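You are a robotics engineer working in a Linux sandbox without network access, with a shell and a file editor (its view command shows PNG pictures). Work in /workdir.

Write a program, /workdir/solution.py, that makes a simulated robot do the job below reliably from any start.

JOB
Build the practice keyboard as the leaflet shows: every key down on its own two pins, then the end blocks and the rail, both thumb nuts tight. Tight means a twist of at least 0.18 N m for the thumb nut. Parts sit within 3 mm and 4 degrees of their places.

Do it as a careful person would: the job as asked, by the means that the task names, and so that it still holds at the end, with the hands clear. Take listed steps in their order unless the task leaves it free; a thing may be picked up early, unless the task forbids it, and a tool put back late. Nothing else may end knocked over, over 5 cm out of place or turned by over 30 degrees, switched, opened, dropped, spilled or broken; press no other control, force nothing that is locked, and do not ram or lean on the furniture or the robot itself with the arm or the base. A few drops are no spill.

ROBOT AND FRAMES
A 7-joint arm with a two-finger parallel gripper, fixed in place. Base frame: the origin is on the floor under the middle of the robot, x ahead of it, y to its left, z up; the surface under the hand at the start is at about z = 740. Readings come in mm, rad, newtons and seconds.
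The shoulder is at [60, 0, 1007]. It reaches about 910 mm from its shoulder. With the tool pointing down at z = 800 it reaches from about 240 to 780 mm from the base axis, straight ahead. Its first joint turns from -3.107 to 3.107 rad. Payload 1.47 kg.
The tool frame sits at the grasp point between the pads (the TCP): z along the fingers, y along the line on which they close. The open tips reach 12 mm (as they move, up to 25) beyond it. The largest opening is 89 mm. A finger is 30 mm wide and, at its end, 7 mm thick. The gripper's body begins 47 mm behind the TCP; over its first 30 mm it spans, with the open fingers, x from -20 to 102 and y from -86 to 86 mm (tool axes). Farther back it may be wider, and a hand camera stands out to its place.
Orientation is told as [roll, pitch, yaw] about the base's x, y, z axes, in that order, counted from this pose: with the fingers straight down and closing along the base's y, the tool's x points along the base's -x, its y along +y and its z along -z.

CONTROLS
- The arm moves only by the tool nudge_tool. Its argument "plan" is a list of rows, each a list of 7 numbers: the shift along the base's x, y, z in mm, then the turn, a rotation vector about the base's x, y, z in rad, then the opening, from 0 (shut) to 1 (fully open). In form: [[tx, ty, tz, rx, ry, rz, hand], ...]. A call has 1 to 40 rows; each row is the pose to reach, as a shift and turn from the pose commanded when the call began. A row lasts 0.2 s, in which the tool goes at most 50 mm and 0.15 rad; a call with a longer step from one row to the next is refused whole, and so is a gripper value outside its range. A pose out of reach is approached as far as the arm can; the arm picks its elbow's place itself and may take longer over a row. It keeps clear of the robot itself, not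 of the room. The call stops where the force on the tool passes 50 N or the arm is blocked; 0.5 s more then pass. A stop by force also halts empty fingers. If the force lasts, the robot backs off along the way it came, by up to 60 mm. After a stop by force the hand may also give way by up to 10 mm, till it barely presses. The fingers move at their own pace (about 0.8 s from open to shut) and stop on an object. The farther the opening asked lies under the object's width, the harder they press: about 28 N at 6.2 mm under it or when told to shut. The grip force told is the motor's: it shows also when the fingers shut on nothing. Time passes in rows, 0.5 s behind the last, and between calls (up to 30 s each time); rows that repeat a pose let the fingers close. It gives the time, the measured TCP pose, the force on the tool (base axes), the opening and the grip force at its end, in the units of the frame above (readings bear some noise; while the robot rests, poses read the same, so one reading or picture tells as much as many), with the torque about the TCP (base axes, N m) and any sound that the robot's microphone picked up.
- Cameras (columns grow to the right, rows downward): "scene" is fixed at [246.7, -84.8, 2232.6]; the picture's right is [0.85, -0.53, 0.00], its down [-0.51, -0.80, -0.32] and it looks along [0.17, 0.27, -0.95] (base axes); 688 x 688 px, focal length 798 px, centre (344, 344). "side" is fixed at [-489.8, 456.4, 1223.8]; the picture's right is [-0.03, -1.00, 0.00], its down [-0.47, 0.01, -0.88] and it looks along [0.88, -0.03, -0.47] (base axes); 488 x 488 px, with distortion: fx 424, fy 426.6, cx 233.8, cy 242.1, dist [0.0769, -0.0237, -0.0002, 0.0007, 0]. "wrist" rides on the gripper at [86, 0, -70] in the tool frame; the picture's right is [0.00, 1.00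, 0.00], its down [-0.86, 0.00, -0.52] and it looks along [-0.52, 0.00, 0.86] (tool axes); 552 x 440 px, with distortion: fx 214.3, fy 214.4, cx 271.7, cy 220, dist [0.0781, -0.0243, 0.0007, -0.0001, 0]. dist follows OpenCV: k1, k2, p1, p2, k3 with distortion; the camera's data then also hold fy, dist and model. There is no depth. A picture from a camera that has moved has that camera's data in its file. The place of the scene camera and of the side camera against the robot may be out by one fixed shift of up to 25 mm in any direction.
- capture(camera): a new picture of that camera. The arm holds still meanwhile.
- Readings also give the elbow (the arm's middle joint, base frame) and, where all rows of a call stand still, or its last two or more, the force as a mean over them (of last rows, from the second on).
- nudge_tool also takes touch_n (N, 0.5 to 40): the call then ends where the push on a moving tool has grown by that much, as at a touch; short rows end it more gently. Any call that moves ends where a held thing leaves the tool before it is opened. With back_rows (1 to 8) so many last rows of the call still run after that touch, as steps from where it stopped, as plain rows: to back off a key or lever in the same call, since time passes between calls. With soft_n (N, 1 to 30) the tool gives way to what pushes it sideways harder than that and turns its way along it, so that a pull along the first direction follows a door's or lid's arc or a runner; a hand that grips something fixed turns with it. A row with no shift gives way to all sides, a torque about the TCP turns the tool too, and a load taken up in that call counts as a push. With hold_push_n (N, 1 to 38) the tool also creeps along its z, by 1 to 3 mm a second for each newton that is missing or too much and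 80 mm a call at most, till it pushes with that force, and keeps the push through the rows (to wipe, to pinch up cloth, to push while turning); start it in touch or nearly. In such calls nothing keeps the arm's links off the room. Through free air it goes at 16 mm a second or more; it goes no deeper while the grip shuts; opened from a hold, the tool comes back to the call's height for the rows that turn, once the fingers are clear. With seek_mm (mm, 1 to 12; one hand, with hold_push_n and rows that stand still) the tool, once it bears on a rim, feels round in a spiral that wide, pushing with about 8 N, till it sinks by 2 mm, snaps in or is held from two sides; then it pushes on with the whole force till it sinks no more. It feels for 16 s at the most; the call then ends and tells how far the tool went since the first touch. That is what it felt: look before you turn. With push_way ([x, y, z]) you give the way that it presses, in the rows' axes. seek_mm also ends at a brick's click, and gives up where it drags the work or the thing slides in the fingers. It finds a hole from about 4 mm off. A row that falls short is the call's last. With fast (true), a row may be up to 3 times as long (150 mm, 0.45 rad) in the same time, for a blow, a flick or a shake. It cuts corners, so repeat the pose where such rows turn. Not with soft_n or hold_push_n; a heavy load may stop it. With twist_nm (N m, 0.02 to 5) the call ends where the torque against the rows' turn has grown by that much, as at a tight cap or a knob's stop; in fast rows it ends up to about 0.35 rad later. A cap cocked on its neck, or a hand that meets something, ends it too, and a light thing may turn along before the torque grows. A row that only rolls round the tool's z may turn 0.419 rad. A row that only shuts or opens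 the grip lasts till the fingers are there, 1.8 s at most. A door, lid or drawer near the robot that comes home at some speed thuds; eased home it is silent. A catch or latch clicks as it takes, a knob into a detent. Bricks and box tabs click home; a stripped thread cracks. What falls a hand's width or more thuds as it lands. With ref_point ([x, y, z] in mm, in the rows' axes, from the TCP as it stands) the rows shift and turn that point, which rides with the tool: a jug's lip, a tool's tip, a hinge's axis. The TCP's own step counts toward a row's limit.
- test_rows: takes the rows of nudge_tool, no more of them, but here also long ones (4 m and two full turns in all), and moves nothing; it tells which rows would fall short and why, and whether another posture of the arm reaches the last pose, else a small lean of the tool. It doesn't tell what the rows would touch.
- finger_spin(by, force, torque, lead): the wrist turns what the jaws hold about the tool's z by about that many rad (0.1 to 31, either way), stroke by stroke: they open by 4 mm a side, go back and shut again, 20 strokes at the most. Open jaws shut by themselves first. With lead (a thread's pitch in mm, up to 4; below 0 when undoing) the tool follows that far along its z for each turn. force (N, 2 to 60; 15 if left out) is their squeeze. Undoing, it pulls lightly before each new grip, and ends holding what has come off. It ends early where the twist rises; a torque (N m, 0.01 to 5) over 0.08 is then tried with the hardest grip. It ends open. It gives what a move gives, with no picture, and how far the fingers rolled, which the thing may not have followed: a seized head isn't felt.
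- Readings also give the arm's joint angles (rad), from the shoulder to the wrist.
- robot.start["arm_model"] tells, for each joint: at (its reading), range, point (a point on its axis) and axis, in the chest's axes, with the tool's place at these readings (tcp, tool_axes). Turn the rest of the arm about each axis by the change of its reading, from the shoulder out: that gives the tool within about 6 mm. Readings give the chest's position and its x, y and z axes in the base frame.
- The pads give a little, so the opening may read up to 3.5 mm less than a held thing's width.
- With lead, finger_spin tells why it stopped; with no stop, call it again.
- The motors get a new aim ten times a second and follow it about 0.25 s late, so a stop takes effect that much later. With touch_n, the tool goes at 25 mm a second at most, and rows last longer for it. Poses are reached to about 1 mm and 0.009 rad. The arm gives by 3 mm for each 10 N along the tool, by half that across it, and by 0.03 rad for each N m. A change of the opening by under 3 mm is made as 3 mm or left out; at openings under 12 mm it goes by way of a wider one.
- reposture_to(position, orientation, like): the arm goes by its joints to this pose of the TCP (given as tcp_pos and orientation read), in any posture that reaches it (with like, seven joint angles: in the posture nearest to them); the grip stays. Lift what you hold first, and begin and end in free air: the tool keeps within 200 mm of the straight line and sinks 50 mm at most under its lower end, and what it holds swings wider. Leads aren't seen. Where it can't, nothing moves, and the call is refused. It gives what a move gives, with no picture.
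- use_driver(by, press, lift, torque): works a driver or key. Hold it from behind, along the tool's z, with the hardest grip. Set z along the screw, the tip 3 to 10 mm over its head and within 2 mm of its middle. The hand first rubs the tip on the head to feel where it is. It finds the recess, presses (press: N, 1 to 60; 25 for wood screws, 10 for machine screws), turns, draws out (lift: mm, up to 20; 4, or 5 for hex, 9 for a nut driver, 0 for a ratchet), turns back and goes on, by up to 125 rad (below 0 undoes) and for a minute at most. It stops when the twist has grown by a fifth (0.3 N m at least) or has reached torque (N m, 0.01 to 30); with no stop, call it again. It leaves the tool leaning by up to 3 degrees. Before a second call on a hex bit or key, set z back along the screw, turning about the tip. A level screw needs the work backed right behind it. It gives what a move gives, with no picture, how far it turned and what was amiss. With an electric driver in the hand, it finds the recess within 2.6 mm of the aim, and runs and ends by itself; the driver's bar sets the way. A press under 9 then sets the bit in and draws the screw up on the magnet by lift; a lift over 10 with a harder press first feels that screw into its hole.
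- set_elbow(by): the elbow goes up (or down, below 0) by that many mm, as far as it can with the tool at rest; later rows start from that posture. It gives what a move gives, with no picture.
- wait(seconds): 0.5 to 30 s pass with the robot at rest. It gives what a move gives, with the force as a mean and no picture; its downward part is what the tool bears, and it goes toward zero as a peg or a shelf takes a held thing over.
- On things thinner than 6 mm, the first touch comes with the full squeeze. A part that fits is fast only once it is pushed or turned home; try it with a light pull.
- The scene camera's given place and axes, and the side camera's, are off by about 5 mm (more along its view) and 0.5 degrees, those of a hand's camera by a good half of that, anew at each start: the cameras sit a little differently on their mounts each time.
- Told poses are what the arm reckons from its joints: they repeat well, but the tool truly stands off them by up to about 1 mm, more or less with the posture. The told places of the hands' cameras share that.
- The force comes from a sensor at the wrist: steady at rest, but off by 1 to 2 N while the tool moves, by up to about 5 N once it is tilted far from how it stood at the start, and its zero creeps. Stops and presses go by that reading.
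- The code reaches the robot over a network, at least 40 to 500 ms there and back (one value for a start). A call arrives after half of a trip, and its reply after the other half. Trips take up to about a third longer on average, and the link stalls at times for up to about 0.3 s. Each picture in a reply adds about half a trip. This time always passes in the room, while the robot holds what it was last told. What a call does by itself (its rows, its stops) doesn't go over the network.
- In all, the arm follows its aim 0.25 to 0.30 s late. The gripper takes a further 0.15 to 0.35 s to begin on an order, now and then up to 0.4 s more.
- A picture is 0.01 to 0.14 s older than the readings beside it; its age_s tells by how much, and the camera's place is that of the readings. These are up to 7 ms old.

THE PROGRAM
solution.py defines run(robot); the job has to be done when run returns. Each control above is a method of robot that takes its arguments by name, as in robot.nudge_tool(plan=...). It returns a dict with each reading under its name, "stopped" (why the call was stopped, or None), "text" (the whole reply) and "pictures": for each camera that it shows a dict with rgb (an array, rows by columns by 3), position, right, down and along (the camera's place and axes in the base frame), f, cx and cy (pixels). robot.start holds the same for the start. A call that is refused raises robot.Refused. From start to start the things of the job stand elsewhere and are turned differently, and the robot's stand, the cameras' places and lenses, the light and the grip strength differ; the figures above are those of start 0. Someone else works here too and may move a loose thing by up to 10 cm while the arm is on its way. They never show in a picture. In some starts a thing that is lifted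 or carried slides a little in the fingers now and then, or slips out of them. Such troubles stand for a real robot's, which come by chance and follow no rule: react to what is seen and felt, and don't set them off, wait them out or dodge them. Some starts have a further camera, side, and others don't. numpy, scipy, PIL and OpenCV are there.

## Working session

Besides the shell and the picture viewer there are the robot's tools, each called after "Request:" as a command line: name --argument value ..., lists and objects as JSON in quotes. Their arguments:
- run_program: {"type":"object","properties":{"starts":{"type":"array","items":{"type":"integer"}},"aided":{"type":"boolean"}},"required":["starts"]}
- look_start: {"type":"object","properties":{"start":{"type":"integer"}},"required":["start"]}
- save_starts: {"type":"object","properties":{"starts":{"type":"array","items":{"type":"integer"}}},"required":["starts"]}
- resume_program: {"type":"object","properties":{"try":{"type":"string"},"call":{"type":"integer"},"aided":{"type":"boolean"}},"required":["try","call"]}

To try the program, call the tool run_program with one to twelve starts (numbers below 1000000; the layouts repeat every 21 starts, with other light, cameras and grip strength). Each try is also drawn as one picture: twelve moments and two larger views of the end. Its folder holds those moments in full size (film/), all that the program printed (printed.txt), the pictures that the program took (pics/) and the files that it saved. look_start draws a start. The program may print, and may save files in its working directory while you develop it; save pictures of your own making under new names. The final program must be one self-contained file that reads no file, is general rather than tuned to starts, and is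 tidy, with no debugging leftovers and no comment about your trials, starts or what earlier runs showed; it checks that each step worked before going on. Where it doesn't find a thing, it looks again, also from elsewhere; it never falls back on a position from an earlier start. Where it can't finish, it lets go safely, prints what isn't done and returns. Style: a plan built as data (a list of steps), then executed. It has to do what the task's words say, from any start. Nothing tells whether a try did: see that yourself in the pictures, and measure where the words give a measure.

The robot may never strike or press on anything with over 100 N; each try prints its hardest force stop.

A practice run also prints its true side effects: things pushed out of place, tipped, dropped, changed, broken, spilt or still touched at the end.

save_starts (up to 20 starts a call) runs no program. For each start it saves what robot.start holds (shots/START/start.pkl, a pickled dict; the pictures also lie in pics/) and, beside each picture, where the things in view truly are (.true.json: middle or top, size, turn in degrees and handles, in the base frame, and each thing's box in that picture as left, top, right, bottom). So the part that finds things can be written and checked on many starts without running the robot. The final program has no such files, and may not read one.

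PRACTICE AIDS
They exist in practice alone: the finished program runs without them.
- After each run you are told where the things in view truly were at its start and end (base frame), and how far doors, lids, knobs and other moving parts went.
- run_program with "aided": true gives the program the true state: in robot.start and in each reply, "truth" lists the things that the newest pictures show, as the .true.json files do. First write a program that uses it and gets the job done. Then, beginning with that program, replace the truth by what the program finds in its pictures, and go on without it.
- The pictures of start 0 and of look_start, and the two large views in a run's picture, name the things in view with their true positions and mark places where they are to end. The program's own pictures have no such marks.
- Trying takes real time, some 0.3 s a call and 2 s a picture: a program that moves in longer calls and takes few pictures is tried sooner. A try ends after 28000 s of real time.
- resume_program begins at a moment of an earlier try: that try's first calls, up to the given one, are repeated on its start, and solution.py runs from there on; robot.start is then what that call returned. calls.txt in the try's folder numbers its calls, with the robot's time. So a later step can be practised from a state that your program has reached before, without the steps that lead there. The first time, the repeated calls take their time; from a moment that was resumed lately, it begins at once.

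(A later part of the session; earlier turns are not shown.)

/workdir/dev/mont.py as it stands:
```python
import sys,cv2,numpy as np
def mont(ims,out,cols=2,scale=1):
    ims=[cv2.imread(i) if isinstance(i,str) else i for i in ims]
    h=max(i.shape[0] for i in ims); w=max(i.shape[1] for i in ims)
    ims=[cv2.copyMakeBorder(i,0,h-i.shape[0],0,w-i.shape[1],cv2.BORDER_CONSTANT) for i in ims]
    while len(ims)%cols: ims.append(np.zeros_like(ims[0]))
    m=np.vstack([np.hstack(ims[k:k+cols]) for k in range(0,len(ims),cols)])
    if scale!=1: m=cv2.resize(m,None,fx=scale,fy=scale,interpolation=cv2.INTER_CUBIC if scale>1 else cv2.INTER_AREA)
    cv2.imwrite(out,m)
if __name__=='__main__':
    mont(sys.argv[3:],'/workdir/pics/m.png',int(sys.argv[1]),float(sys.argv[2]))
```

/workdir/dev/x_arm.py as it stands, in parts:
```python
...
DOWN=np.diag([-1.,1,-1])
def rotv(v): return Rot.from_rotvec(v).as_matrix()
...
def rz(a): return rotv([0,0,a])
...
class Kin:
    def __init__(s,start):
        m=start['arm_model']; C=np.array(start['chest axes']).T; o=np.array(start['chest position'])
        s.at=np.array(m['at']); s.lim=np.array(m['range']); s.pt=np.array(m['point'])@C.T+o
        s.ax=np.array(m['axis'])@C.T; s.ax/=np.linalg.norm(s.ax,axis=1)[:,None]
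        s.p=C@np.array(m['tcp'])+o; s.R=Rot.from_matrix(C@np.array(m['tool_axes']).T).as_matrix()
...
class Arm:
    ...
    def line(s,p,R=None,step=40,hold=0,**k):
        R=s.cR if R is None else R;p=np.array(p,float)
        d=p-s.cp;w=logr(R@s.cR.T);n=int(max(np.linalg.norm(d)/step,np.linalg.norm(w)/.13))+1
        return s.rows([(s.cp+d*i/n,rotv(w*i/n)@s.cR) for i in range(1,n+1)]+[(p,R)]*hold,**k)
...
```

View /workdir/pics/m.png

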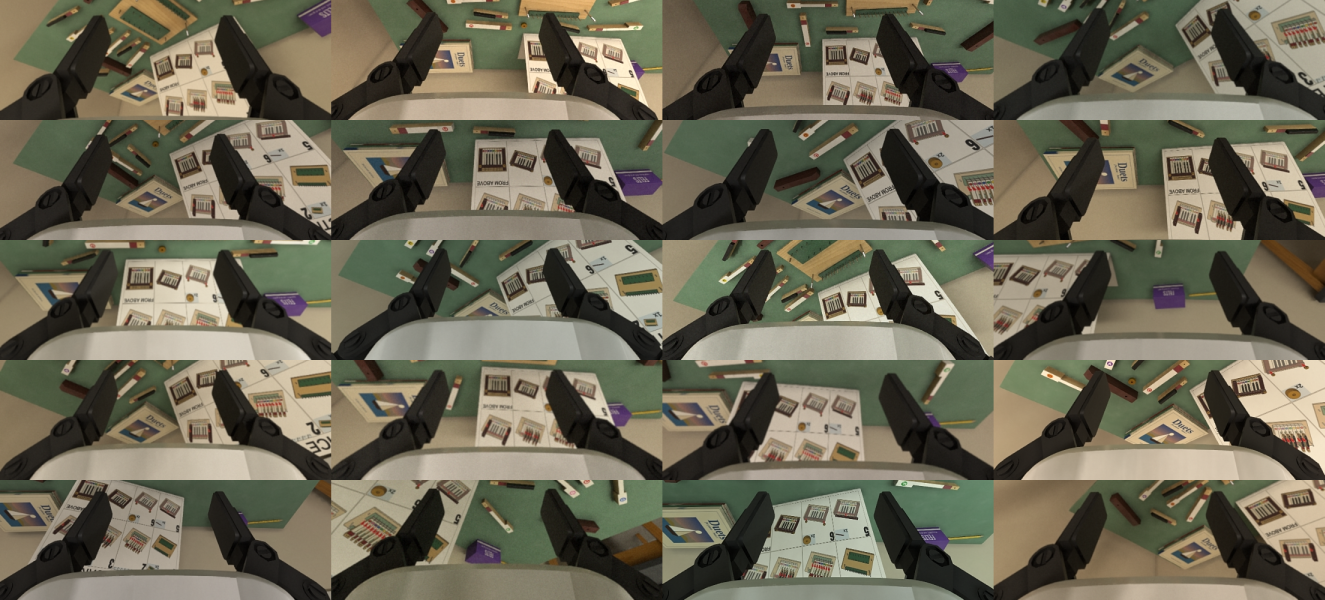

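```bash
cd /workdir; cat > dev/x_vis.py <<'E'
import numpy as np, cv2
from scipy.spatial.transform import Rotation as Rot
from scipy.spatial import cKDTree
from scipy.optimize import least_squares
from x_arm import rotv,logr,rz,DOWN
def pose(R=None,p=(0,0,0)):
    T=np.eye(4); T[:3,:3]=np.eye(3) if R is None else R; T[:3,3]=p; return T
def small(v): return pose(rotv(np.asarray(v[3:6])/100),v[:3])
def app(T,P): return np.asarray(P,float)@T[:3,:3].T+T[:3,3]
inv=np.linalg.inv
class View:
    def __init__(s,pic):
        s.rgb=pic['rgb']; s.img=s.rgb.astype(np.float32)
        s.told=pose(Rot.from_matrix(np.array([pic['right'],pic['down'],pic['along']]).T).as_matrix(),pic['position']); s.T=s.told
        s.f=np.array([pic['f'],pic.get('fy',pic['f'])]); s.c=np.array([pic['cx'],pic['cy']],float); s.k=np.array(pic.get('dist',[0]*5),float)
    def px(s,C):
        z=np.maximum(C[...,2],1e-3); x=C[...,0]/z; y=C[...,1]/z; r=np.minimum(x*x+y*y,3.2); k1,k2,p1,p2,k3=s.k
        g=1+r*(k1+r*(k2+r*k3))
        return np.stack([x*g+2*p1*x*y+p2*(r+2*x*x),y*g+p1*(r+2*y*y)+2*p2*x*y],-1)*s.f+s.c
    def proj(s,P): return s.px(app(inv(s.T),P))
    def at(s,uv,img=None):
        sh=uv.shape[:-1]; uv=uv.reshape(sh[0],-1,2).astype(np.float32)
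        return cv2.remap(s.img if img is None else img,uv,None,cv2.INTER_CUBIC,borderMode=cv2.BORDER_REPLICATE).reshape(*sh,-1)
def hidden(P,eye,boxes):
    d=eye-P; d=d/np.linalg.norm(d,axis=1)[:,None]; d=np.where(np.abs(d)<1e-9,1e-9,d); h=np.zeros(len(P),bool)
    for b in boxes:
        b=np.reshape(b,(3,2)); a=(b[:,0]+.05-P)/d; c=(b[:,1]-.05-P)/d
        t0=np.minimum(a,c).max(1); t1=np.maximum(a,c).min(1); h|=(t1>t0)&(t1>0)
    return h
def ring(pts,z): return [((*pts[i],z),(*pts[(i+1)%len(pts)],z)) for i in range(len(pts))]
def rect(b,z): return ring([(b[0],b[2]),(b[1],b[2]),(b[1],b[3]),(b[0],b[3])],z)
def seek(v,uv,n,rng,lin=False):
    t=np.c_[-n[:,1],n[:,0]]; o=np.arange(-rng-2,rng+2.01,.25)
    G=uv[:,None,None]+o[None,:,None,None]*n[:,None,None]+np.array([-1,0,1.])[None,None,:,None]*t[:,None,None]
    I=v.at(G).mean(2)
    if lin: I=(np.maximum(I,0)/255)**2.2*255
    g=np.linalg.norm(I[:,4:]-I[:,:-4],axis=2); o=o[2:-2]
    pk=np.zeros_like(g); pk[:,1:-1]=g[:,1:-1]*((g[:,1:-1]>=g[:,2:])&(g[:,1:-1]>=g[:,:-2]))
    j=np.argmax(pk*np.exp(-.5*(o/rng)**2)*(np.abs(o)<=rng),1); i=np.arange(len(j)); top=pk[i,j]
    w=np.maximum(g-.5*top[:,None],0)*(np.abs(o-o[j][:,None])<=1.5)
    return (w*o).sum(1)/(w.sum(1)+1e-9),top
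E
cat > dev/fit_bed.py <<'E'
import sys,pickle; sys.path.insert(0,'/workdir/dev')
from x_vis import *
from mont import mont
D=pickle.load(open(sys.argv[1],'rb')); D=[d for d in D if d['tag'][0]=='bed']
V=[View(d['pic']) for d in D]
print(np.round([d['R'].T@(d['pic']['position']-d['p']) for d in D],1)[::3])
t=D[0]['tag'][1]; B0=pose(rz(np.radians(t['yaw'])),[*t['centre'][:2],740])
names='hx hy h fx fy0 fy1 fh rx ry0 ry1 rh ppx ppy fs'.split()
g0=np.array([130,103,12,96,-90,-18,16,96,73,97,16,0,0,0.])
def model(g):
    hx,hy,h,fx,fy0,fy1,fh,rx,ry0,ry1,rh=g[:11]
    bx=[(-hx,hx,-hy,hy,0,h),(-fx,fx,fy0,fy1,h,fh),(-rx,rx,ry0,ry1,h,rh)]
    E=rect(bx[0],h)+rect(bx[1],fh)+rect(bx[2],rh)+rect(bx[0],0)+rect(bx[1],h)+rect(bx[2],h)
    return bx,np.array(E,float)
U=np.linspace(.04,.96,40)
def pts(g):
    bx,E=model(g); P=E[:,None,0]+U[None,:,None]*(E[:,None,1]-E[:,None,0]); T=np.repeat((E[:,1]-E[:,0])[:,None],len(U),1)
    return bx,P.reshape(-1,3),(T/np.linalg.norm(T,axis=2,keepdims=True)).reshape(-1,3),np.repeat(np.arange(len(E)),len(U))
x=np.r_[np.zeros(12),g0]; ev=np.zeros((len(V),6)); NG=len(x)
LIN=len(sys.argv)>2
def pr(v,x,e,P):
    uv=v.px(app(inv(v.told@small(x[:6])@small(e))@B0@small(x[6:12]),P)); return (uv-v.c)*(1+x[NG-1]/100)+v.c+x[NG-3:NG-1]
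for it,rng in enumerate([10,8,6,4,3,2,2,1.5,1.5]):
    bx,P,T,id_=pts(x[12:]); M=[]
    for v,e in zip(V,ev):
        eye=(inv(B0@small(x[6:12]))@v.told@small(x[:6]))[:3,3]
        uv=pr(v,x,e,P); tt=pr(v,x,e,P+T)-uv; tt/=np.linalg.norm(tt,axis=1)[:,None]+1e-9; n=np.c_[-tt[:,1],tt[:,0]]
        vis=~hidden(P,eye,bx)&(uv[:,0]>4)&(uv[:,0]<548)&(uv[:,1]>4)&(uv[:,1]<380)&(app(inv(v.told)@B0,P)[:,2]>20)
        vis&=~((uv[:,1]>250)&(np.abs(uv[:,0]-272)>72))
        ok=vis&(id_<12); N=12*len(U)
        gap=np.abs(((uv[N:]-uv[:N])*n[:N]).sum(1)); ok[:N]&=~(vis[N:]&(gap<3)&(it>2))
        if it<3: ok&=id_<4 if it<2 else id_<12
        i=np.flatnonzero(ok); d,s=seek(v,uv[i],n[i],rng,LIN); k=s>5
        M.append((i[k],uv[i[k]]+d[k,None]*n[i[k]],n[i[k]]))
    free=it>=5
    def res(z):
        x=z[:NG]; E=z[NG:].reshape(-1,6) if free else ev; P=pts(x[12:])[1]
        r=[((pr(v,x,e,P[i])-m)*n).sum(1) for v,e,(i,m,n) in zip(V,E,M)]
        r=np.concatenate(r); s=max(.2,rng/6); r=r/s/np.sqrt(1+(r/s)**2/2)*.4
        return np.r_[r,(x[12:]-g0)/np.r_[.3,.3,[10]*9,[.001 if it<3 else 3]*3],x[:12]/np.r_[[10]*9,.01,.01,10],(E/[.3,.3,.3,.05,.05,.05]).ravel()]
    z=least_squares(res,np.r_[x,ev.ravel()] if free else x,max_nfev=8).x; x=z[:NG]
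    if free: ev=z[NG:].reshape(-1,6)
    P=pts(x[12:])[1]; r=np.concatenate([((pr(v,x,e,P[i])-m)*n).sum(1) for v,e,(i,m,n) in zip(V,ev,M)])
    if it in(4,8): print(it,len(r),'mad',np.median(np.abs(r)).round(3),'cam',x[:6].round(2),'bed',x[6:12].round(2),'\n',dict(zip(names,x[12:].round(2).tolist())))
print(ev.std(0).round(2),np.abs(ev).max(0).round(2))
pickle.dump((x,ev,B0),open(sys.argv[1]+'.cal','wb'))
E
python3 dev/fit_bed.py runs/004_start16/data.pkl lin;python3 dev/fit_bed.py runs/004_start16/data.pkl
```

```text
[[ 85.8  -0.3 -71.5]
 [ 86.6  -0.6 -71.6]
 [ 86.8  -0.6 -71.8]
 [ 87.1   0.1 -71.2]
 [ 85.7   0.5 -72. ]
 [ 85.4   0.6 -72. ]
 [ 85.6   0.7 -71.4]
 [ 86.5   0.1 -71.9]]
4 7109 mad 0.234 cam [ 2.4  -0.19 -2.96 -0.16  0.1  -0.04] bed [ 0.93  0.59  4.8   0.   -0.   -0.79] 
 {'hx': 129.44, 'hy': 102.46, 'h': 11.09, 'fx': 93.71, 'fy0': -86.99, 'fy1': -10.3, 'fh': 18.78, 'rx': 93.67, 'ry0': 66.83, 'ry1': 94.76, 'rh': 18.93, 'ppx': -0.47, 'ppy': -0.31, 'fs': 0.5}
8 6797 mad 0.111 cam [ 2.32  0.22 -3.28  0.    0.13 -0.12] bed [ 0.88  0.5   5.23  0.   -0.01 -0.69] 
 {'hx': 129.64, 'hy': 102.55, 'h': 11.44, 'fx': 94.01, 'fy0': -87.3, 'fy1': -10.41, 'fh': 18.85, 'rx': 93.98, 'ry0': 67.2, 'ry1': 95.07, 'rh': 18.94, 'ppx': -0.49, 'ppy': -0.45, 'fs': 0.11}
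[0.13 0.21 0.21 0.02 0.01 0.01] [0.31 0.37 0.39 0.05 0.03 0.02]
[[ 85.8  -0.3 -71.5]
 [ 86.6  -0.6 -71.6]
 [ 86.8  -0.6 -71.8]
 [ 87.1   0.1 -71.2]
 [ 85.7   0.5 -72. ]
 [ 85.4   0.6 -72. ]
 [ 85.6   0.7 -71.4]
 [ 86.5   0.1 -71.9]]
4 7459 mad 0.175 cam [ 2.51 -0.23 -3.   -0.12  0.08 -0.04] bed [ 0.95  0.61  4.72  0.   -0.   -0.8 ] 
 {'hx': 129.57, 'hy': 102.59, 'h': 11.2, 'fx': 93.64, 'fy0': -82.44, 'fy1': -10.25, 'fh': 18.7, 'rx': 93.62, 'ry0': 70.46, 'ry1': 94.72, 'rh': 18.82, 'ppx': -0.43, 'ppy': -0.46, 'fs': 0.53}
8 7419 mad 0.093 cam [ 2.34  0.23 -3.01  0.03  0.13 -0.09] bed [ 0.9   0.54  5.02  0.   -0.01 -0.73] 
 {'hx': 129.8, 'hy': 102.75, 'h': 11.44, 'fx': 93.91, 'fy0': -82.69, 'fy1': -10.31, 'fh': 18.76, 'rx': 93.89, 'ry0': 70.65, 'ry1': 94.96, 'rh': 18.82, 'ppx': -0.46, 'ppy': -0.45, 'fs': 0.07}
[0.12 0.17 0.18 0.02 0.01 0.01] [0.28 0.28 0.34 0.06 0.04 0.02]
```

```bash
cd /workdir; python3 - <<'E'
import sys,pickle; sys.path.insert(0,'/workdir/dev')
from x_vis import *
D=pickle.load(open('runs/004_start16/data.pkl','rb'))
V=[View(d['pic']) for d in D]
Rc=Rot.from_matrix([d['R'].T@v.T[:3,:3] for d,v in zip(D,V)]); print('rot spread',np.degrees((Rc*Rc.mean().inv()).as_rotvec().std(0)),Rc.mean().as_matrix().round(4))
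Rt=[v.T[:3,:3]@Rc.mean().as_matrix().T for v in V]
A=np.vstack([np.c_[R,np.eye(3)] for R in Rt]); b=np.concatenate([v.T[:3,3]-d['p'] for v,d in zip(V,D)])
s=np.linalg.lstsq(A,b,rcond=None)[0]; print(s.round(2),(A@s-b).reshape(-1,3).std(0).round(2))
print(np.c_[(A@s-b).reshape(-1,3),[d['p'] for d in D]].round(2)[20:32])
E
sed -i 's/g0=np.array(\[130,103,12,96,-90,-18,16,96,73,97,16,0,0,0.\])/g0=np.array([130,103,16,94,-93,-10.4,23.5,94,67,95,23.5,-.5,-.5,0.])/' dev/fit_bed.py; python3 dev/fit_bed.py runs/004_start16/data.pkl | tail -3
cat > dev/rect.py <<'E'
from x_vis import *
def rectify(v,T,box,z,s=4,grid=10):
    xs=np.arange(box[0],box[1],1/s); ys=np.arange(box[3],box[2],-1/s); X,Y=np.meshgrid(xs,ys)
    im=v.at(v.proj(app(T,np.stack([X,Y,X*0+z],-1)))).clip(0,255).astype(np.uint8)[:,:,::-1].copy()
    if grid:
        for x in np.arange(np.ceil(box[0]/grid)*grid,box[1],grid):
            for y in np.arange(np.ceil(box[2]/grid)*grid,box[3],grid): cv2.circle(im,(int(round((x-box[0])*s)),int(round((box[3]-y)*s))),2 if x%50==0 and y%50==0 else 1,(255,255,0),-1)
    return im
def load(f):
    import pickle
    D=pickle.load(open(f,'rb')); x,ev,B0=pickle.load(open(f+'.cal','rb')); V=[View(d['pic']) for d in D]
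    for i,v in enumerate(V):
        v.T=v.told@small(x[:6]); v.c=v.c-.5
        if i<len(ev): v.T=v.T@small(ev[i])
    return D,V,B0@small(x[6:12])
E
python3 - <<'E'
import sys; sys.path.insert(0,'/workdir/dev')
from rect import *
from mont import mont
D,V,B=load('runs/004_start16/data.pkl')
ims=[rectify(V[i],B,(-135,135,-110,110),23.3,3.4,0) for i in (1,11)]
mont(ims,'pics/m.png',2)
E
```

```text
rot spread [0.04508382 0.04894748 0.03947664] [[ 5.000e-04 -8.559e-01 -5.172e-01]
 [ 1.000e+00  4.000e-04  3.000e-04]
 [-1.000e-04 -5.172e-01  8.559e-01]]
[ 8.625e+01 -4.000e-02 -6.992e+01 -2.000e-02 -6.900e-01  1.840e+00] [0.17 0.17 0.19]
[[ 1.200e-01  2.500e-01 -3.300e-01  5.295e+02  1.334e+02  8.483e+02]
 [ 2.100e-01 -6.000e-02 -4.000e-02  5.222e+02 -9.750e+01  8.488e+02]
 [ 2.500e-01 -3.000e-02  1.400e-01  4.106e+02  3.053e+02  8.169e+02]
 [-1.900e-01 -7.000e-02 -4.000e-02  4.085e+02  2.811e+02  8.209e+02]
 [ 2.700e-01 -1.000e-02 -2.500e-01  2.423e+02 -1.932e+02  8.164e+02]
 [-1.000e-02  2.000e-02 -1.900e-01  3.560e+02 -3.139e+02  8.165e+02]
 [-1.800e-01 -8.000e-02  1.100e-01  3.609e+02 -2.899e+02  8.212e+02]
 [ 0.000e+00 -1.000e-02 -7.000e-02  5.944e+02  2.930e+02  8.164e+02]
 [-7.000e-02 -3.200e-01  6.000e-02  5.954e+02  2.683e+02  8.208e+02]
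 [ 3.000e-02  9.000e-02  2.000e-02  2.788e+02  2.821e+02  8.169e+02]
 [ 8.000e-02 -1.000e-01 -7.000e-02  2.844e+02  3.059e+02  8.213e+02]
 [ 0.000e+00 -2.000e-02  3.000e-02  4.844e+02 -3.064e+02  8.167e+02]]
8 6862 mad 0.106 cam [ 2.28  0.35 -3.02  0.05  0.14 -0.1 ] bed [ 0.89  0.51  0.34  0.   -0.01 -0.71] 
 {'hx': 129.84, 'hy': 102.79, 'h': 16.21, 'fx': 93.93, 'fy0': -96.0, 'fy1': -10.24, 'fh': 23.54, 'rx': 93.9, 'ry0': 67.38, 'ry1': 95.01, 'rh': 23.61, 'ppx': -0.52, 'ppy': -0.4, 'fs': -0.0}
[0.13 0.17 0.2  0.02 0.01 0.01] [0.3  0.31 0.41 0.05 0.03 0.03]
```

View /workdir/pics/m.png

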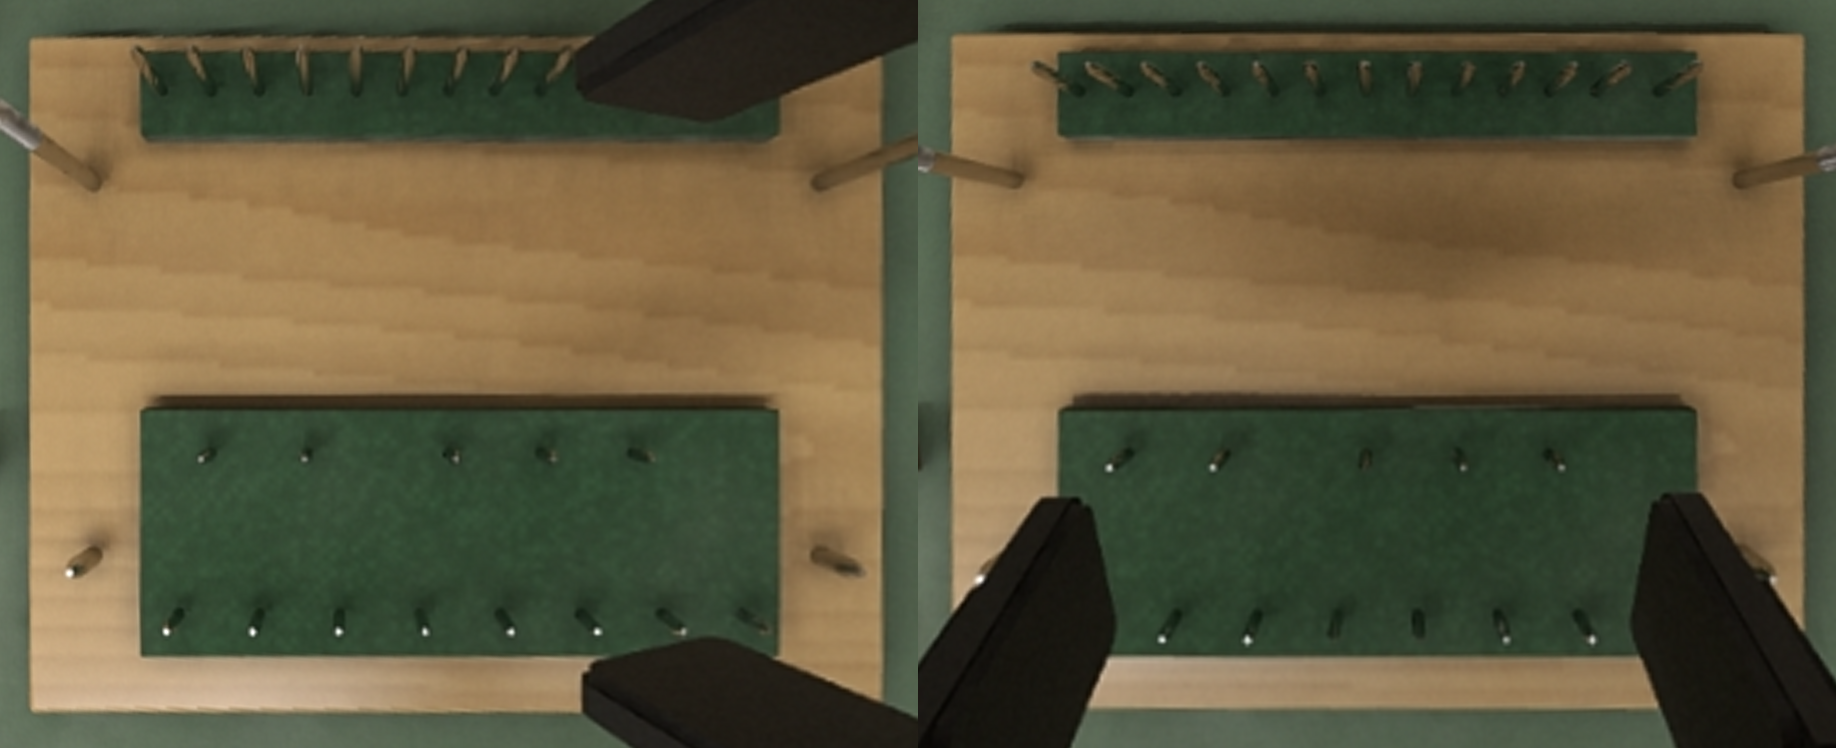

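```bash
cd /workdir; sed -i 's/94,-93,-10.4,23.5,94,67,95/94,-83,-10.4,23.5,94,71,95/' dev/fit_bed.py; python3 dev/fit_bed.py runs/004_start16/data.pkl | tail -3
python3 - <<'E'
import sys; sys.path.insert(0,'/workdir/dev')
from rect import *
from mont import mont
D,V,B=load('runs/004_start16/data.pkl')
ims=[]
for i,z in ((22,20),(24,20),(25,20),(27,20),(29,20),(31,20),(33,20),(35,20),(37,20),(39,31),(47,31),(48,31)):
    t=D[i]['tag'][1]; T=pose(rz(np.radians(t['yaw'])),[*(np.array(t['centre'][:2])+[.9,.5]),740.4])
    ims.append(rectify(V[i],T,(-20,20,-105,105),z,4,0))
mont(ims,'pics/m.png',12)
g=lambda i:D[i]['pic']['rgb'][:,:,::-1]
mont([g(i)[60:330,60:490] for i in (23,38,47,48)],'pics/z.png',2,1.8)
E
```

```text
8 7421 mad 0.093 cam [ 2.33  0.23 -3.01  0.03  0.13 -0.09] bed [ 0.9   0.54  0.27  0.   -0.01 -0.73] 
 {'hx': 129.8, 'hy': 102.75, 'h': 16.19, 'fx': 93.91, 'fy0': -82.69, 'fy1': -10.3, 'fh': 23.52, 'rx': 93.89, 'ry0': 70.65, 'ry1': 94.96, 'rh': 23.57, 'ppx': -0.47, 'ppy': -0.45, 'fs': 0.07}
[0.12 0.17 0.18 0.02 0.01 0.01] [0.28 0.28 0.34 0.06 0.04 0.02]
```

View /workdir/pics/m.png

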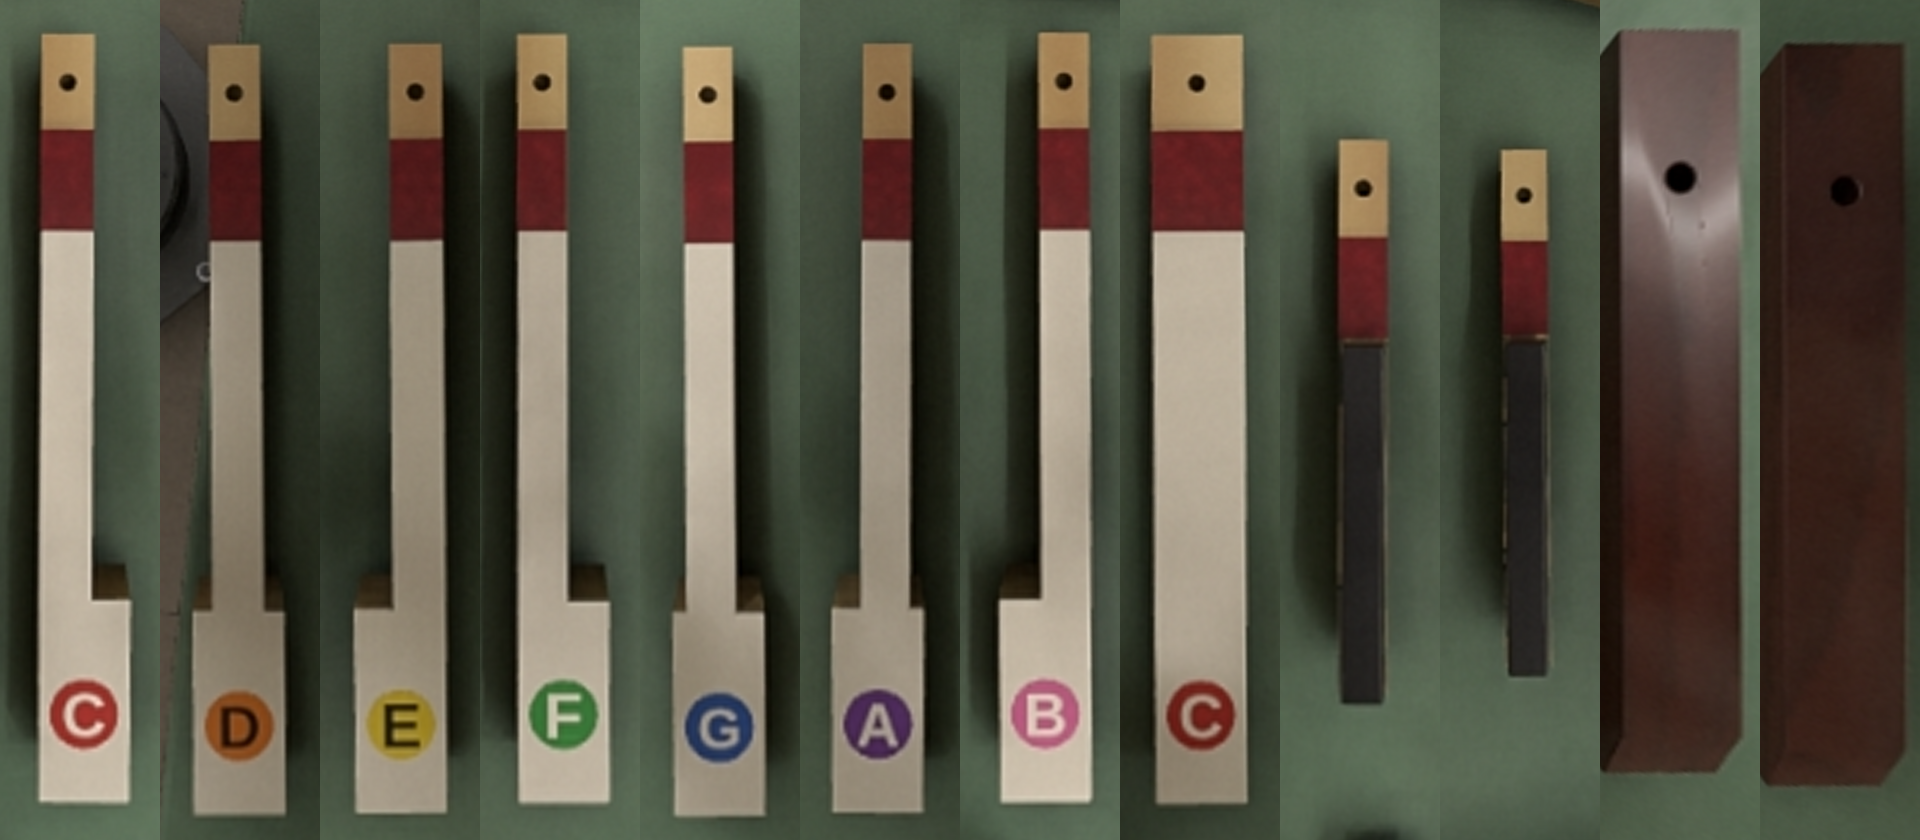

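View /workdir/pics/z.png

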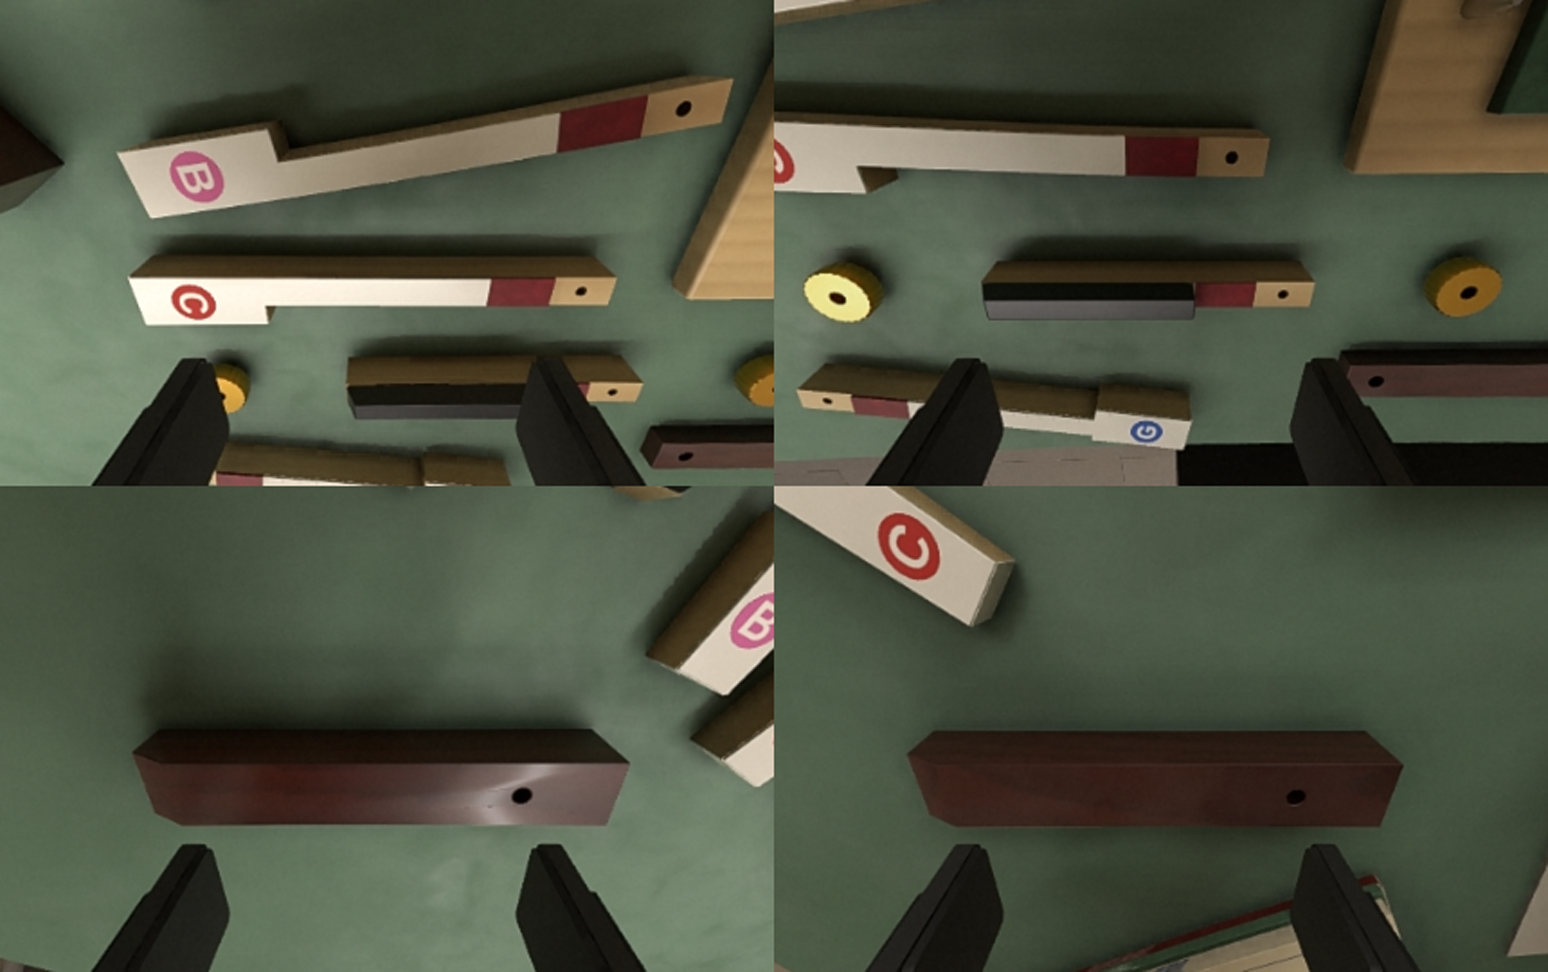

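```bash
cd /workdir; cat > dev/fit_parts.py <<'E'
import sys; sys.path.insert(0,'/workdir/dev')
from rect import *
D,V,B=load('runs/004_start16/data.pkl')
U=np.linspace(.1,.9,16)
def fit(name,T0,model,g0,names,views,sig=5,tracked=None):
    def pts(g):
        bx,E=model(g);E=np.array(E,float); P=E[:,None,0]+U[None,:,None]*(E[:,None,1]-E[:,None,0]); T=np.repeat((E[:,1]-E[:,0])[:,None],len(U),1)
        return bx,P.reshape(-1,3),(T/np.linalg.norm(T,axis=2,keepdims=True)).reshape(-1,3)
    x=np.r_[0,0,0,g0]; TT=lambda x:T0@small([x[0],x[1],0,0,0,x[2]])
    for rng in (5,4,3,2,1.5,1.5):
        bx,P,T=pts(x[3:]);M=[]
        for v in views:
            W=TT(x);eye=(inv(W)@v.T)[:3,3];uv=v.proj(app(W,P));tt=v.proj(app(W,P+T))-uv;tt/=np.linalg.norm(tt,axis=1)[:,None]+1e-9;n=np.c_[-tt[:,1],tt[:,0]]
            vis=~hidden(P,eye,bx)&(uv[:,0]>4)&(uv[:,0]<548)&(uv[:,1]>4)&(uv[:,1]<380)&(app(inv(v.T)@W,P)[:,2]>20)&~((uv[:,1]>250)&(np.abs(uv[:,0]-272)>72))&(np.linalg.norm(P-eye,axis=1)<240)
            i=np.flatnonzero(vis)
            if len(i)<5: continue
            d,s=seek(v,uv[i],n[i],rng);k=s>6;M.append((v,i[k],uv[i[k]]+d[k,None]*n[i[k]],n[i[k]]))
        def res(x):
            P=app(TT(x),pts(x[3:])[1]);r=np.concatenate([((v.proj(P[i])-m)*n).sum(1) for v,i,m,n in M]);s=max(.25,rng/6)
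            return np.r_[r/s/np.sqrt(1+(r/s)**2/2),(x[3:]-g0)/sig]
        x=least_squares(res,x,max_nfev=10).x
    print(name,len(M),x[:3].round(1),dict(zip(names.split(),x[3:].round(2).tolist())),end=' ')
    return TT(x),x[3:]
def hole(v,T,c,z,r=5):
    s=8;im=rectify(v,T,(c[0]-r,c[0]+r,c[1]-r,c[1]+r),z,s,0)[:,:,2].astype(float); th=(np.median(im)+np.percentile(im,3))/2;m=im<th;yy,xx=np.nonzero(m)
    return np.round([c[0]-r+xx.mean()/s,c[1]+r-yy.mean()/s,2*np.sqrt(m.sum()/np.pi)/s],2)
def white(g):
    a,b,hw,L,yh,h,r0,r1=g
    E=[((a,yh+2,h),(a,L,h)),((b,yh+2,h),(b,L,h)),((a,L,h),(b,L,h)),((a,r0,h),(b,r0,h)),((a,r1,h),(b,r1,h)),((-hw,-L,h),(hw,-L,h)),((-hw,-L,h),(-hw,yh,h)),((hw,-L,h),(hw,yh,h))]
    if a>-9:E.append(((-hw,yh,h),(a,yh,h)))
    if b<9:E.append(((hw,yh,h),(b,yh,h)))
    return [(a,b,yh,L,0,h),(-hw,hw,-L,yh,0,h)],E
def black(g):
    w,L,h,r0,r1,cw,c0,c1,H=g
    E=[((-w,c1,h),(-w,L,h)),((w,c1,h),(w,L,h)),((-w,L,h),(w,L,h)),((-w,r1,h),(w,r1,h)),((-w,-L,h),(-w,c1,h)),((w,-L,h),(w,c1,h)),((-w,-L,h),(w,-L,h))]+rect((-cw,cw,c0,c1),H)
    return [(-w,w,-L,L,0,h),(-cw,cw,c0,c1,h,H)],E
def block(g):
    w,L,H,yc,zc=g
    return [(-w,w,yc,L,0,H),(-w,w,-L,yc,0,zc)],[((-w,yc,H),(-w,L,H)),((w,yc,H),(w,L,H)),((-w,L,H),(w,L,H)),((-w,-L,zc),(w,-L,zc)),((-w,-L,zc),(-w,yc,H)),((w,-L,zc),(w,yc,H))]+rect((-w,w,-L,L),0)
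if __name__=='__main__':
  G={22:(-11.2,1.8),24:(-6.5,6.5),25:(-1.8,11.2),27:(-11.2,.9),29:(-8.5,3.8),31:(-3.8,8.5),33:(-.9,11.2),35:(-11.2,11.2)}
  for i in list(G)+[37,39,41,43,45,47,48]:
    t=D[i]['tag'][1];T0=pose(rz(np.radians(t['yaw'])),[*t['centre'][:2],740.4])
    if i in G: T,g=fit(t['name'][:6],T0,white,np.array([*G[i],11.25,95,-45,21,46,71]),'a b hw L yh h r0 r1',V);print(hole(V[i],T,((g[0]+g[1])/2,83),g[5]))
    elif i<47: T,g=fit('black',T0,black,np.array([6,69,21,20,45,5.2,-66,18,31.]),'w L h r0 r1 cw c0 c1 H',V);print(hole(V[i],T,(0,57),g[2]))
    else: T,g=fit('block',T0,block,np.array([15,95,31,-85,22.]),'w L H yc zc',V);print(hole(V[i],T,(0,59),g[2],7))
E
python3 dev/fit_parts.py
cat > dev/fit_pins.py <<'E'
import sys; sys.path.insert(0,'/workdir/dev')
from rect import *
D,V,B=load('runs/004_start16/data.pkl');V=V[:22]
def pin(x,y,z0,z1,r):
    p=np.array([x,y,r])
    for it in range(5):
        A=[];b=[]
        for v in V:
            eye=(inv(B)@v.T)[:3,3];d=eye[:2]-p[:2];dist=np.linalg.norm(d)
            if dist<.45*(eye[2]-z0) or np.linalg.norm(eye-[*p[:2],z0])>230: continue
            n=np.array([-d[1],d[0]])/dist;o=np.arange(-r-2,r+2.01,.1);zs=np.linspace(z0,z1,12)
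            uv=v.proj(app(B,np.concatenate([np.broadcast_to(p[:2]+o[:,None]*n,(12,len(o),2)),np.broadcast_to(zs[:,None,None],(12,len(o),1))],2)))
            if uv[...,0].min()<3 or uv[...,0].max()>548 or uv[...,1].min()<3 or uv[...,1].max()>380 or ((uv[...,1]>250)&(np.abs(uv[...,0]-272)>72)).any(): continue
            I=v.at(uv);bg=I[:,:1]+(I[:,-1:]-I[:,:1])*np.linspace(0,1,len(o))[None,:,None];e=np.linalg.norm(I-bg,axis=2).mean(0);k=np.flatnonzero(e>.4*e.max())
            A+=[[*n,1],[*n,-1]];b+=[o[k[-1]]+n@p[:2],o[k[0]]+n@p[:2]]
        p=least_squares(lambda p:np.array(A)@p-b,p,loss='cauchy',f_scale=.2).x
    return np.round([*p,len(A)/2],2)
for x in (-87,-73,-59,-45,-31.5,-17.5,-4,9.5,23,36.5,50,64,82): print('bal',pin(x,83,27,36,1.5))
for x in np.arange(8)*23.5-82.25: print('fr',pin(x,-71,25,31,1.5))
for x in (-73,-45,-4,23,50): print('bl',pin(x,-24,25,31,1.5))
for x in (-110,110): print('stud',pin(x,58.5,25,45,2.5),pin(x,58.5,55,68,3),'dowel',pin(x,-53,18,26,2.5))
E
python3 dev/fit_pins.py
```

```text
red do 12 [ 0.4  0.4 -0.7] {'a': -11.44, 'b': 1.52, 'hw': 11.31, 'L': 94.89, 'yh': -44.75, 'h': 21.81, 'r0': 46.22, 'r1': 71.3} [-4.93 82.94  4.04]
orange 6 [-0.2 -1.6  0.6] {'a': -6.4, 'b': 6.15, 'hw': 11.22, 'L': 95.08, 'yh': -44.54, 'h': 22.05, 'r0': 46.69, 'r1': 71.5} [ 0.09 83.17  4.14]
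yellow 10 [ 0.3 -1.   0.7] {'a': -1.75, 'b': 11.36, 'hw': 11.39, 'L': 94.98, 'yh': -44.48, 'h': 21.81, 'r0': 46.37, 'r1': 71.53} [ 4.79 83.2   4.17]
green  10 [-0.3  0.4 -0. ] {'a': -11.54, 'b': 0.87, 'hw': 11.1, 'L': 95.18, 'yh': -45.02, 'h': 21.23, 'r0': 46.42, 'r1': 71.71} [-5.2  83.24  4.15]
blue d 5 [-0.1 -1.5  0.6] {'a': -7.82, 'b': 4.32, 'hw': 11.33, 'L': 94.88, 'yh': -44.57, 'h': 21.71, 'r0': 46.37, 'r1': 71.54} [-1.78 82.98  4.17]
purple 8 [ 0.4 -0.8 -0.5] {'a': -4.55, 'b': 7.65, 'hw': 11.29, 'L': 94.77, 'yh': -44.49, 'h': 22.18, 'r0': 46.36, 'r1': 71.42} [ 1.66 82.75  4.07]
pink d 18 [0.1 0.5 0.1] {'a': -1.17, 'b': 11.25, 'hw': 11.2, 'L': 94.77, 'yh': -44.67, 'h': 21.94, 'r0': 46.41, 'r1': 71.61} [ 4.89 83.24  4.1 ]
wide r 4 [-0.4 -0.4  0.6] {'a': -11.23, 'b': 11.47, 'hw': 11.33, 'L': 95.08, 'yh': -45.06, 'h': 21.49, 'r0': 46.6, 'r1': 71.41} [6.000e-02 8.315e+01 4.080e+00]
black 10 [-0.1  0.7  0. ] {'w': 6.08, 'L': 68.49, 'h': 21.38, 'r0': 20.0, 'r1': 44.88, 'cw': 4.71, 'c0': -65.0, 'c1': 18.49, 'H': 32.9} [-2.000e-02  5.656e+01  4.130e+00]
black 13 [0.1 1.5 0.7] {'w': 6.01, 'L': 68.4, 'h': 21.3, 'r0': 20.0, 'r1': 44.54, 'cw': 4.57, 'c0': -64.42, 'c1': 18.4, 'H': 32.91} [1.000e-02 5.591e+01 4.100e+00]
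black 8 [ 0.2 -0.6 -0. ] {'w': 6.06, 'L': 68.78, 'h': 21.6, 'r0': 20.0, 'r1': 44.68, 'cw': 4.81, 'c0': -63.68, 'c1': 18.33, 'H': 32.92} [-0.06 56.53  4.13]
black 9 [ 0.5 -0.8 -0. ] {'w': 6.06, 'L': 68.54, 'h': 21.25, 'r0': 20.0, 'r1': 44.88, 'cw': 4.95, 'c0': -64.57, 'c1': 18.88, 'H': 31.87} [-2.000e-02  5.612e+01  4.150e+00]
black 11 [-0.2 -0.6 -0.4] {'w': 5.96, 'L': 68.61, 'h': 21.24, 'r0': 20.0, 'r1': 45.18, 'cw': 4.81, 'c0': -64.25, 'c1': 18.6, 'H': 32.24} [ 0.13 56.71  4.11]
block 5 [-1.4  0.8  0.4] {'w': 14.58, 'L': 94.33, 'H': 33.27, 'yc': -79.26, 'zc': 24.65} [ 0.11 57.9   7.46]
block 2 [ 1.4 -0.5  0. ] {'w': 14.71, 'L': 95.04, 'H': 31.82, 'yc': -80.68, 'zc': 23.77} [-0.47 58.33  6.94]
bal [-87.31  83.49   1.7   12.  ]
bal [-72.96  83.13   1.69  10.  ]
bal [-59.05  83.52   1.64   9.  ]
bal [-44.89  83.42   1.68   9.  ]
bal [-30.54  83.69   1.82   6.  ]
bal [-17.    83.4    1.77   7.  ]
bal [-3.29 83.43  1.68  9.  ]
bal [ 9.98 83.31  1.59  8.  ]
bal [23.57 82.93  1.43  7.  ]
bal [36.92 83.85  1.69  6.  ]
bal [50.65 83.54  1.7   7.  ]
bal [63.98 83.56  1.62  7.  ]
bal [82.5  83.27  1.8   9.  ]
fr [-82.36 -69.9    1.74   7.  ]
fr [-58.74 -69.8    1.72   6.  ]
fr [-35.23 -69.73   1.71   5.  ]
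fr [-11.62 -69.34   1.8    6.  ]
fr [ 11.73 -69.48   1.79   6.  ]
fr [ 34.95 -68.71   1.66   4.  ]
fr [ 58.85 -69.83   1.75   5.  ]
fr [ 82.51 -69.97   1.69   6.  ]
bl [-73.06 -22.91   1.76   6.  ]
bl [-44.76 -22.82   1.85   4.  ]
bl [ -3.08 -22.59   1.79   4.  ]
bl [ 23.52 -22.66   1.92   3.  ]
bl [ 50.78 -23.17   1.84   5.  ]
stud [-110.39   58.21    2.72    8.  ] [-110.74   56.69    1.18    8.  ] dowel [-110.32  -54.92    2.91    6.  ]
stud [110.32  58.18   2.68   6.  ] [109.21  56.29   1.11   8.  ] dowel [110.52 -55.09   2.81   6.  ]
```

```bash
cd /workdir; python3 - <<'E'
import pickle,sys,numpy as np
sys.path.insert(0,'dev')
from x_vis import *
D=pickle.load(open('runs/004_start16/data.pkl','rb'))
M=np.array([[0,-.8559,-.5172],[1,0,0],[0,-.5172,.8559]])
for d in D:
    Rc=View(d['pic']).T[:3,:3]; d['pic']['position']=d['p']+Rc@M.T@[86.25,0,-70]
pickle.dump(D,open('dev/d16.pkl','wb'))
E
sed -i 's/g0=np.array(\[130,103,16,94,-83,-10.4,23.5,94,71,95,23.5/g0=np.array([130,103,14.5,94,-83,-10.4,22,94,71,95,22/' dev/fit_bed.py; python3 dev/fit_bed.py dev/d16.pkl | tail -3
sed -i 's#runs/004_start16/data.pkl#dev/d16.pkl#; s/740.4/740/' dev/fit_parts.py dev/fit_pins.py; python3 dev/fit_parts.py | sed -n '1,3p;9,10p;14,15p'
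python3 - <<'E'
import sys; sys.path.insert(0,'/workdir/dev')
from rect import *
from mont import mont
from fit_parts import fit
D,V,B=load('dev/d16.pkl'); B[2,3]=740
def vert(v,y,x0=-125,x1=125):
    T=B@pose(rotv([np.pi/2,0,0]),[0,y,0]); im=rectify(v,T,(x0,x1,10,76 if y==58.2 else 50),0,7,0)
    top=76 if y==58.2 else 50
    for z in range(10,top,5): cv2.line(im,(0,int((top-z)*7)),(25,int((top-z)*7)),(0,255,255)); cv2.putText(im,str(z),(28,int((top-z)*7)+4),0,.4,(0,255,255))
    return im
cv2.imwrite('pics/m.png',np.vstack([vert(V[19],83.2),vert(V[17],-70),vert(V[17],-55),vert(V[19],58.2)]))
# rail and nuts
im=rectify(V[11],B,(-160,160,-230,-100),14,3,10); im2=rectify(V[7],B,(-160,160,-230,-100),14,3,10);im3=rectify(V[3],B,(-160,160,-230,-100),14,3,10); cv2.imwrite('pics/z.png',np.hstack([im2,im3]))
E
```

```text
8 7426 mad 0.093 cam [ 2.46  0.2  -2.64  0.04  0.1  -0.03] bed [ 0.18  0.52 -0.06  0.   -0.01 -0.8 ] 
 {'hx': 129.74, 'hy': 102.72, 'h': 14.59, 'fx': 93.87, 'fy0': -82.66, 'fy1': -10.3, 'fh': 21.9, 'rx': 93.85, 'ry0': 70.59, 'ry1': 94.91, 'rh': 21.96, 'ppx': -0.42, 'ppy': -0.43, 'fs': 0.02}
[0.1  0.13 0.19 0.02 0.01 0.01] [0.2  0.2  0.35 0.04 0.02 0.02]
red do 12 [ 0.4 -0.2 -0.6] {'a': -11.28, 'b': 1.63, 'hw': 11.27, 'L': 94.94, 'yh': -44.89, 'h': 20.34, 'r0': 46.23, 'r1': 71.28} [-4.91 82.72  4.04]
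orange 6 [ 0.5 -1.1  0.5] {'a': -6.38, 'b': 6.19, 'hw': 11.19, 'L': 94.98, 'yh': -44.46, 'h': 20.65, 'r0': 46.77, 'r1': 71.5} [-0.15 83.12  4.11]
yellow 10 [ 0.2 -0.2  0.6] {'a': -1.78, 'b': 11.17, 'hw': 11.28, 'L': 94.96, 'yh': -44.64, 'h': 19.95, 'r0': 46.26, 'r1': 71.4} [ 4.82 83.04  4.15]
black 10 [ 0.1 -0.1  0. ] {'w': 6.11, 'L': 68.49, 'h': 19.82, 'r0': 20.0, 'r1': 44.87, 'cw': 4.65, 'c0': -63.9, 'c1': 18.63, 'H': 31.33} [ 0.08 56.29  4.14]
black 13 [0.1 0.6 0.7] {'w': 6.04, 'L': 68.45, 'h': 19.91, 'r0': 20.0, 'r1': 44.71, 'cw': 4.59, 'c0': -63.85, 'c1': 17.93, 'H': 31.53} [ 0.19 56.42  4.1 ]
block 5 [-0.5  0.6  0.3] {'w': 14.58, 'L': 94.48, 'H': 31.37, 'yc': -79.46, 'zc': 22.8} [ 0.07 57.93  7.49]
block 2 [0.8 0.4 0.1] {'w': 14.98, 'L': 95.08, 'H': 30.05, 'yc': -81.1, 'zc': 22.08} [ 0.16 58.33  6.95]
```

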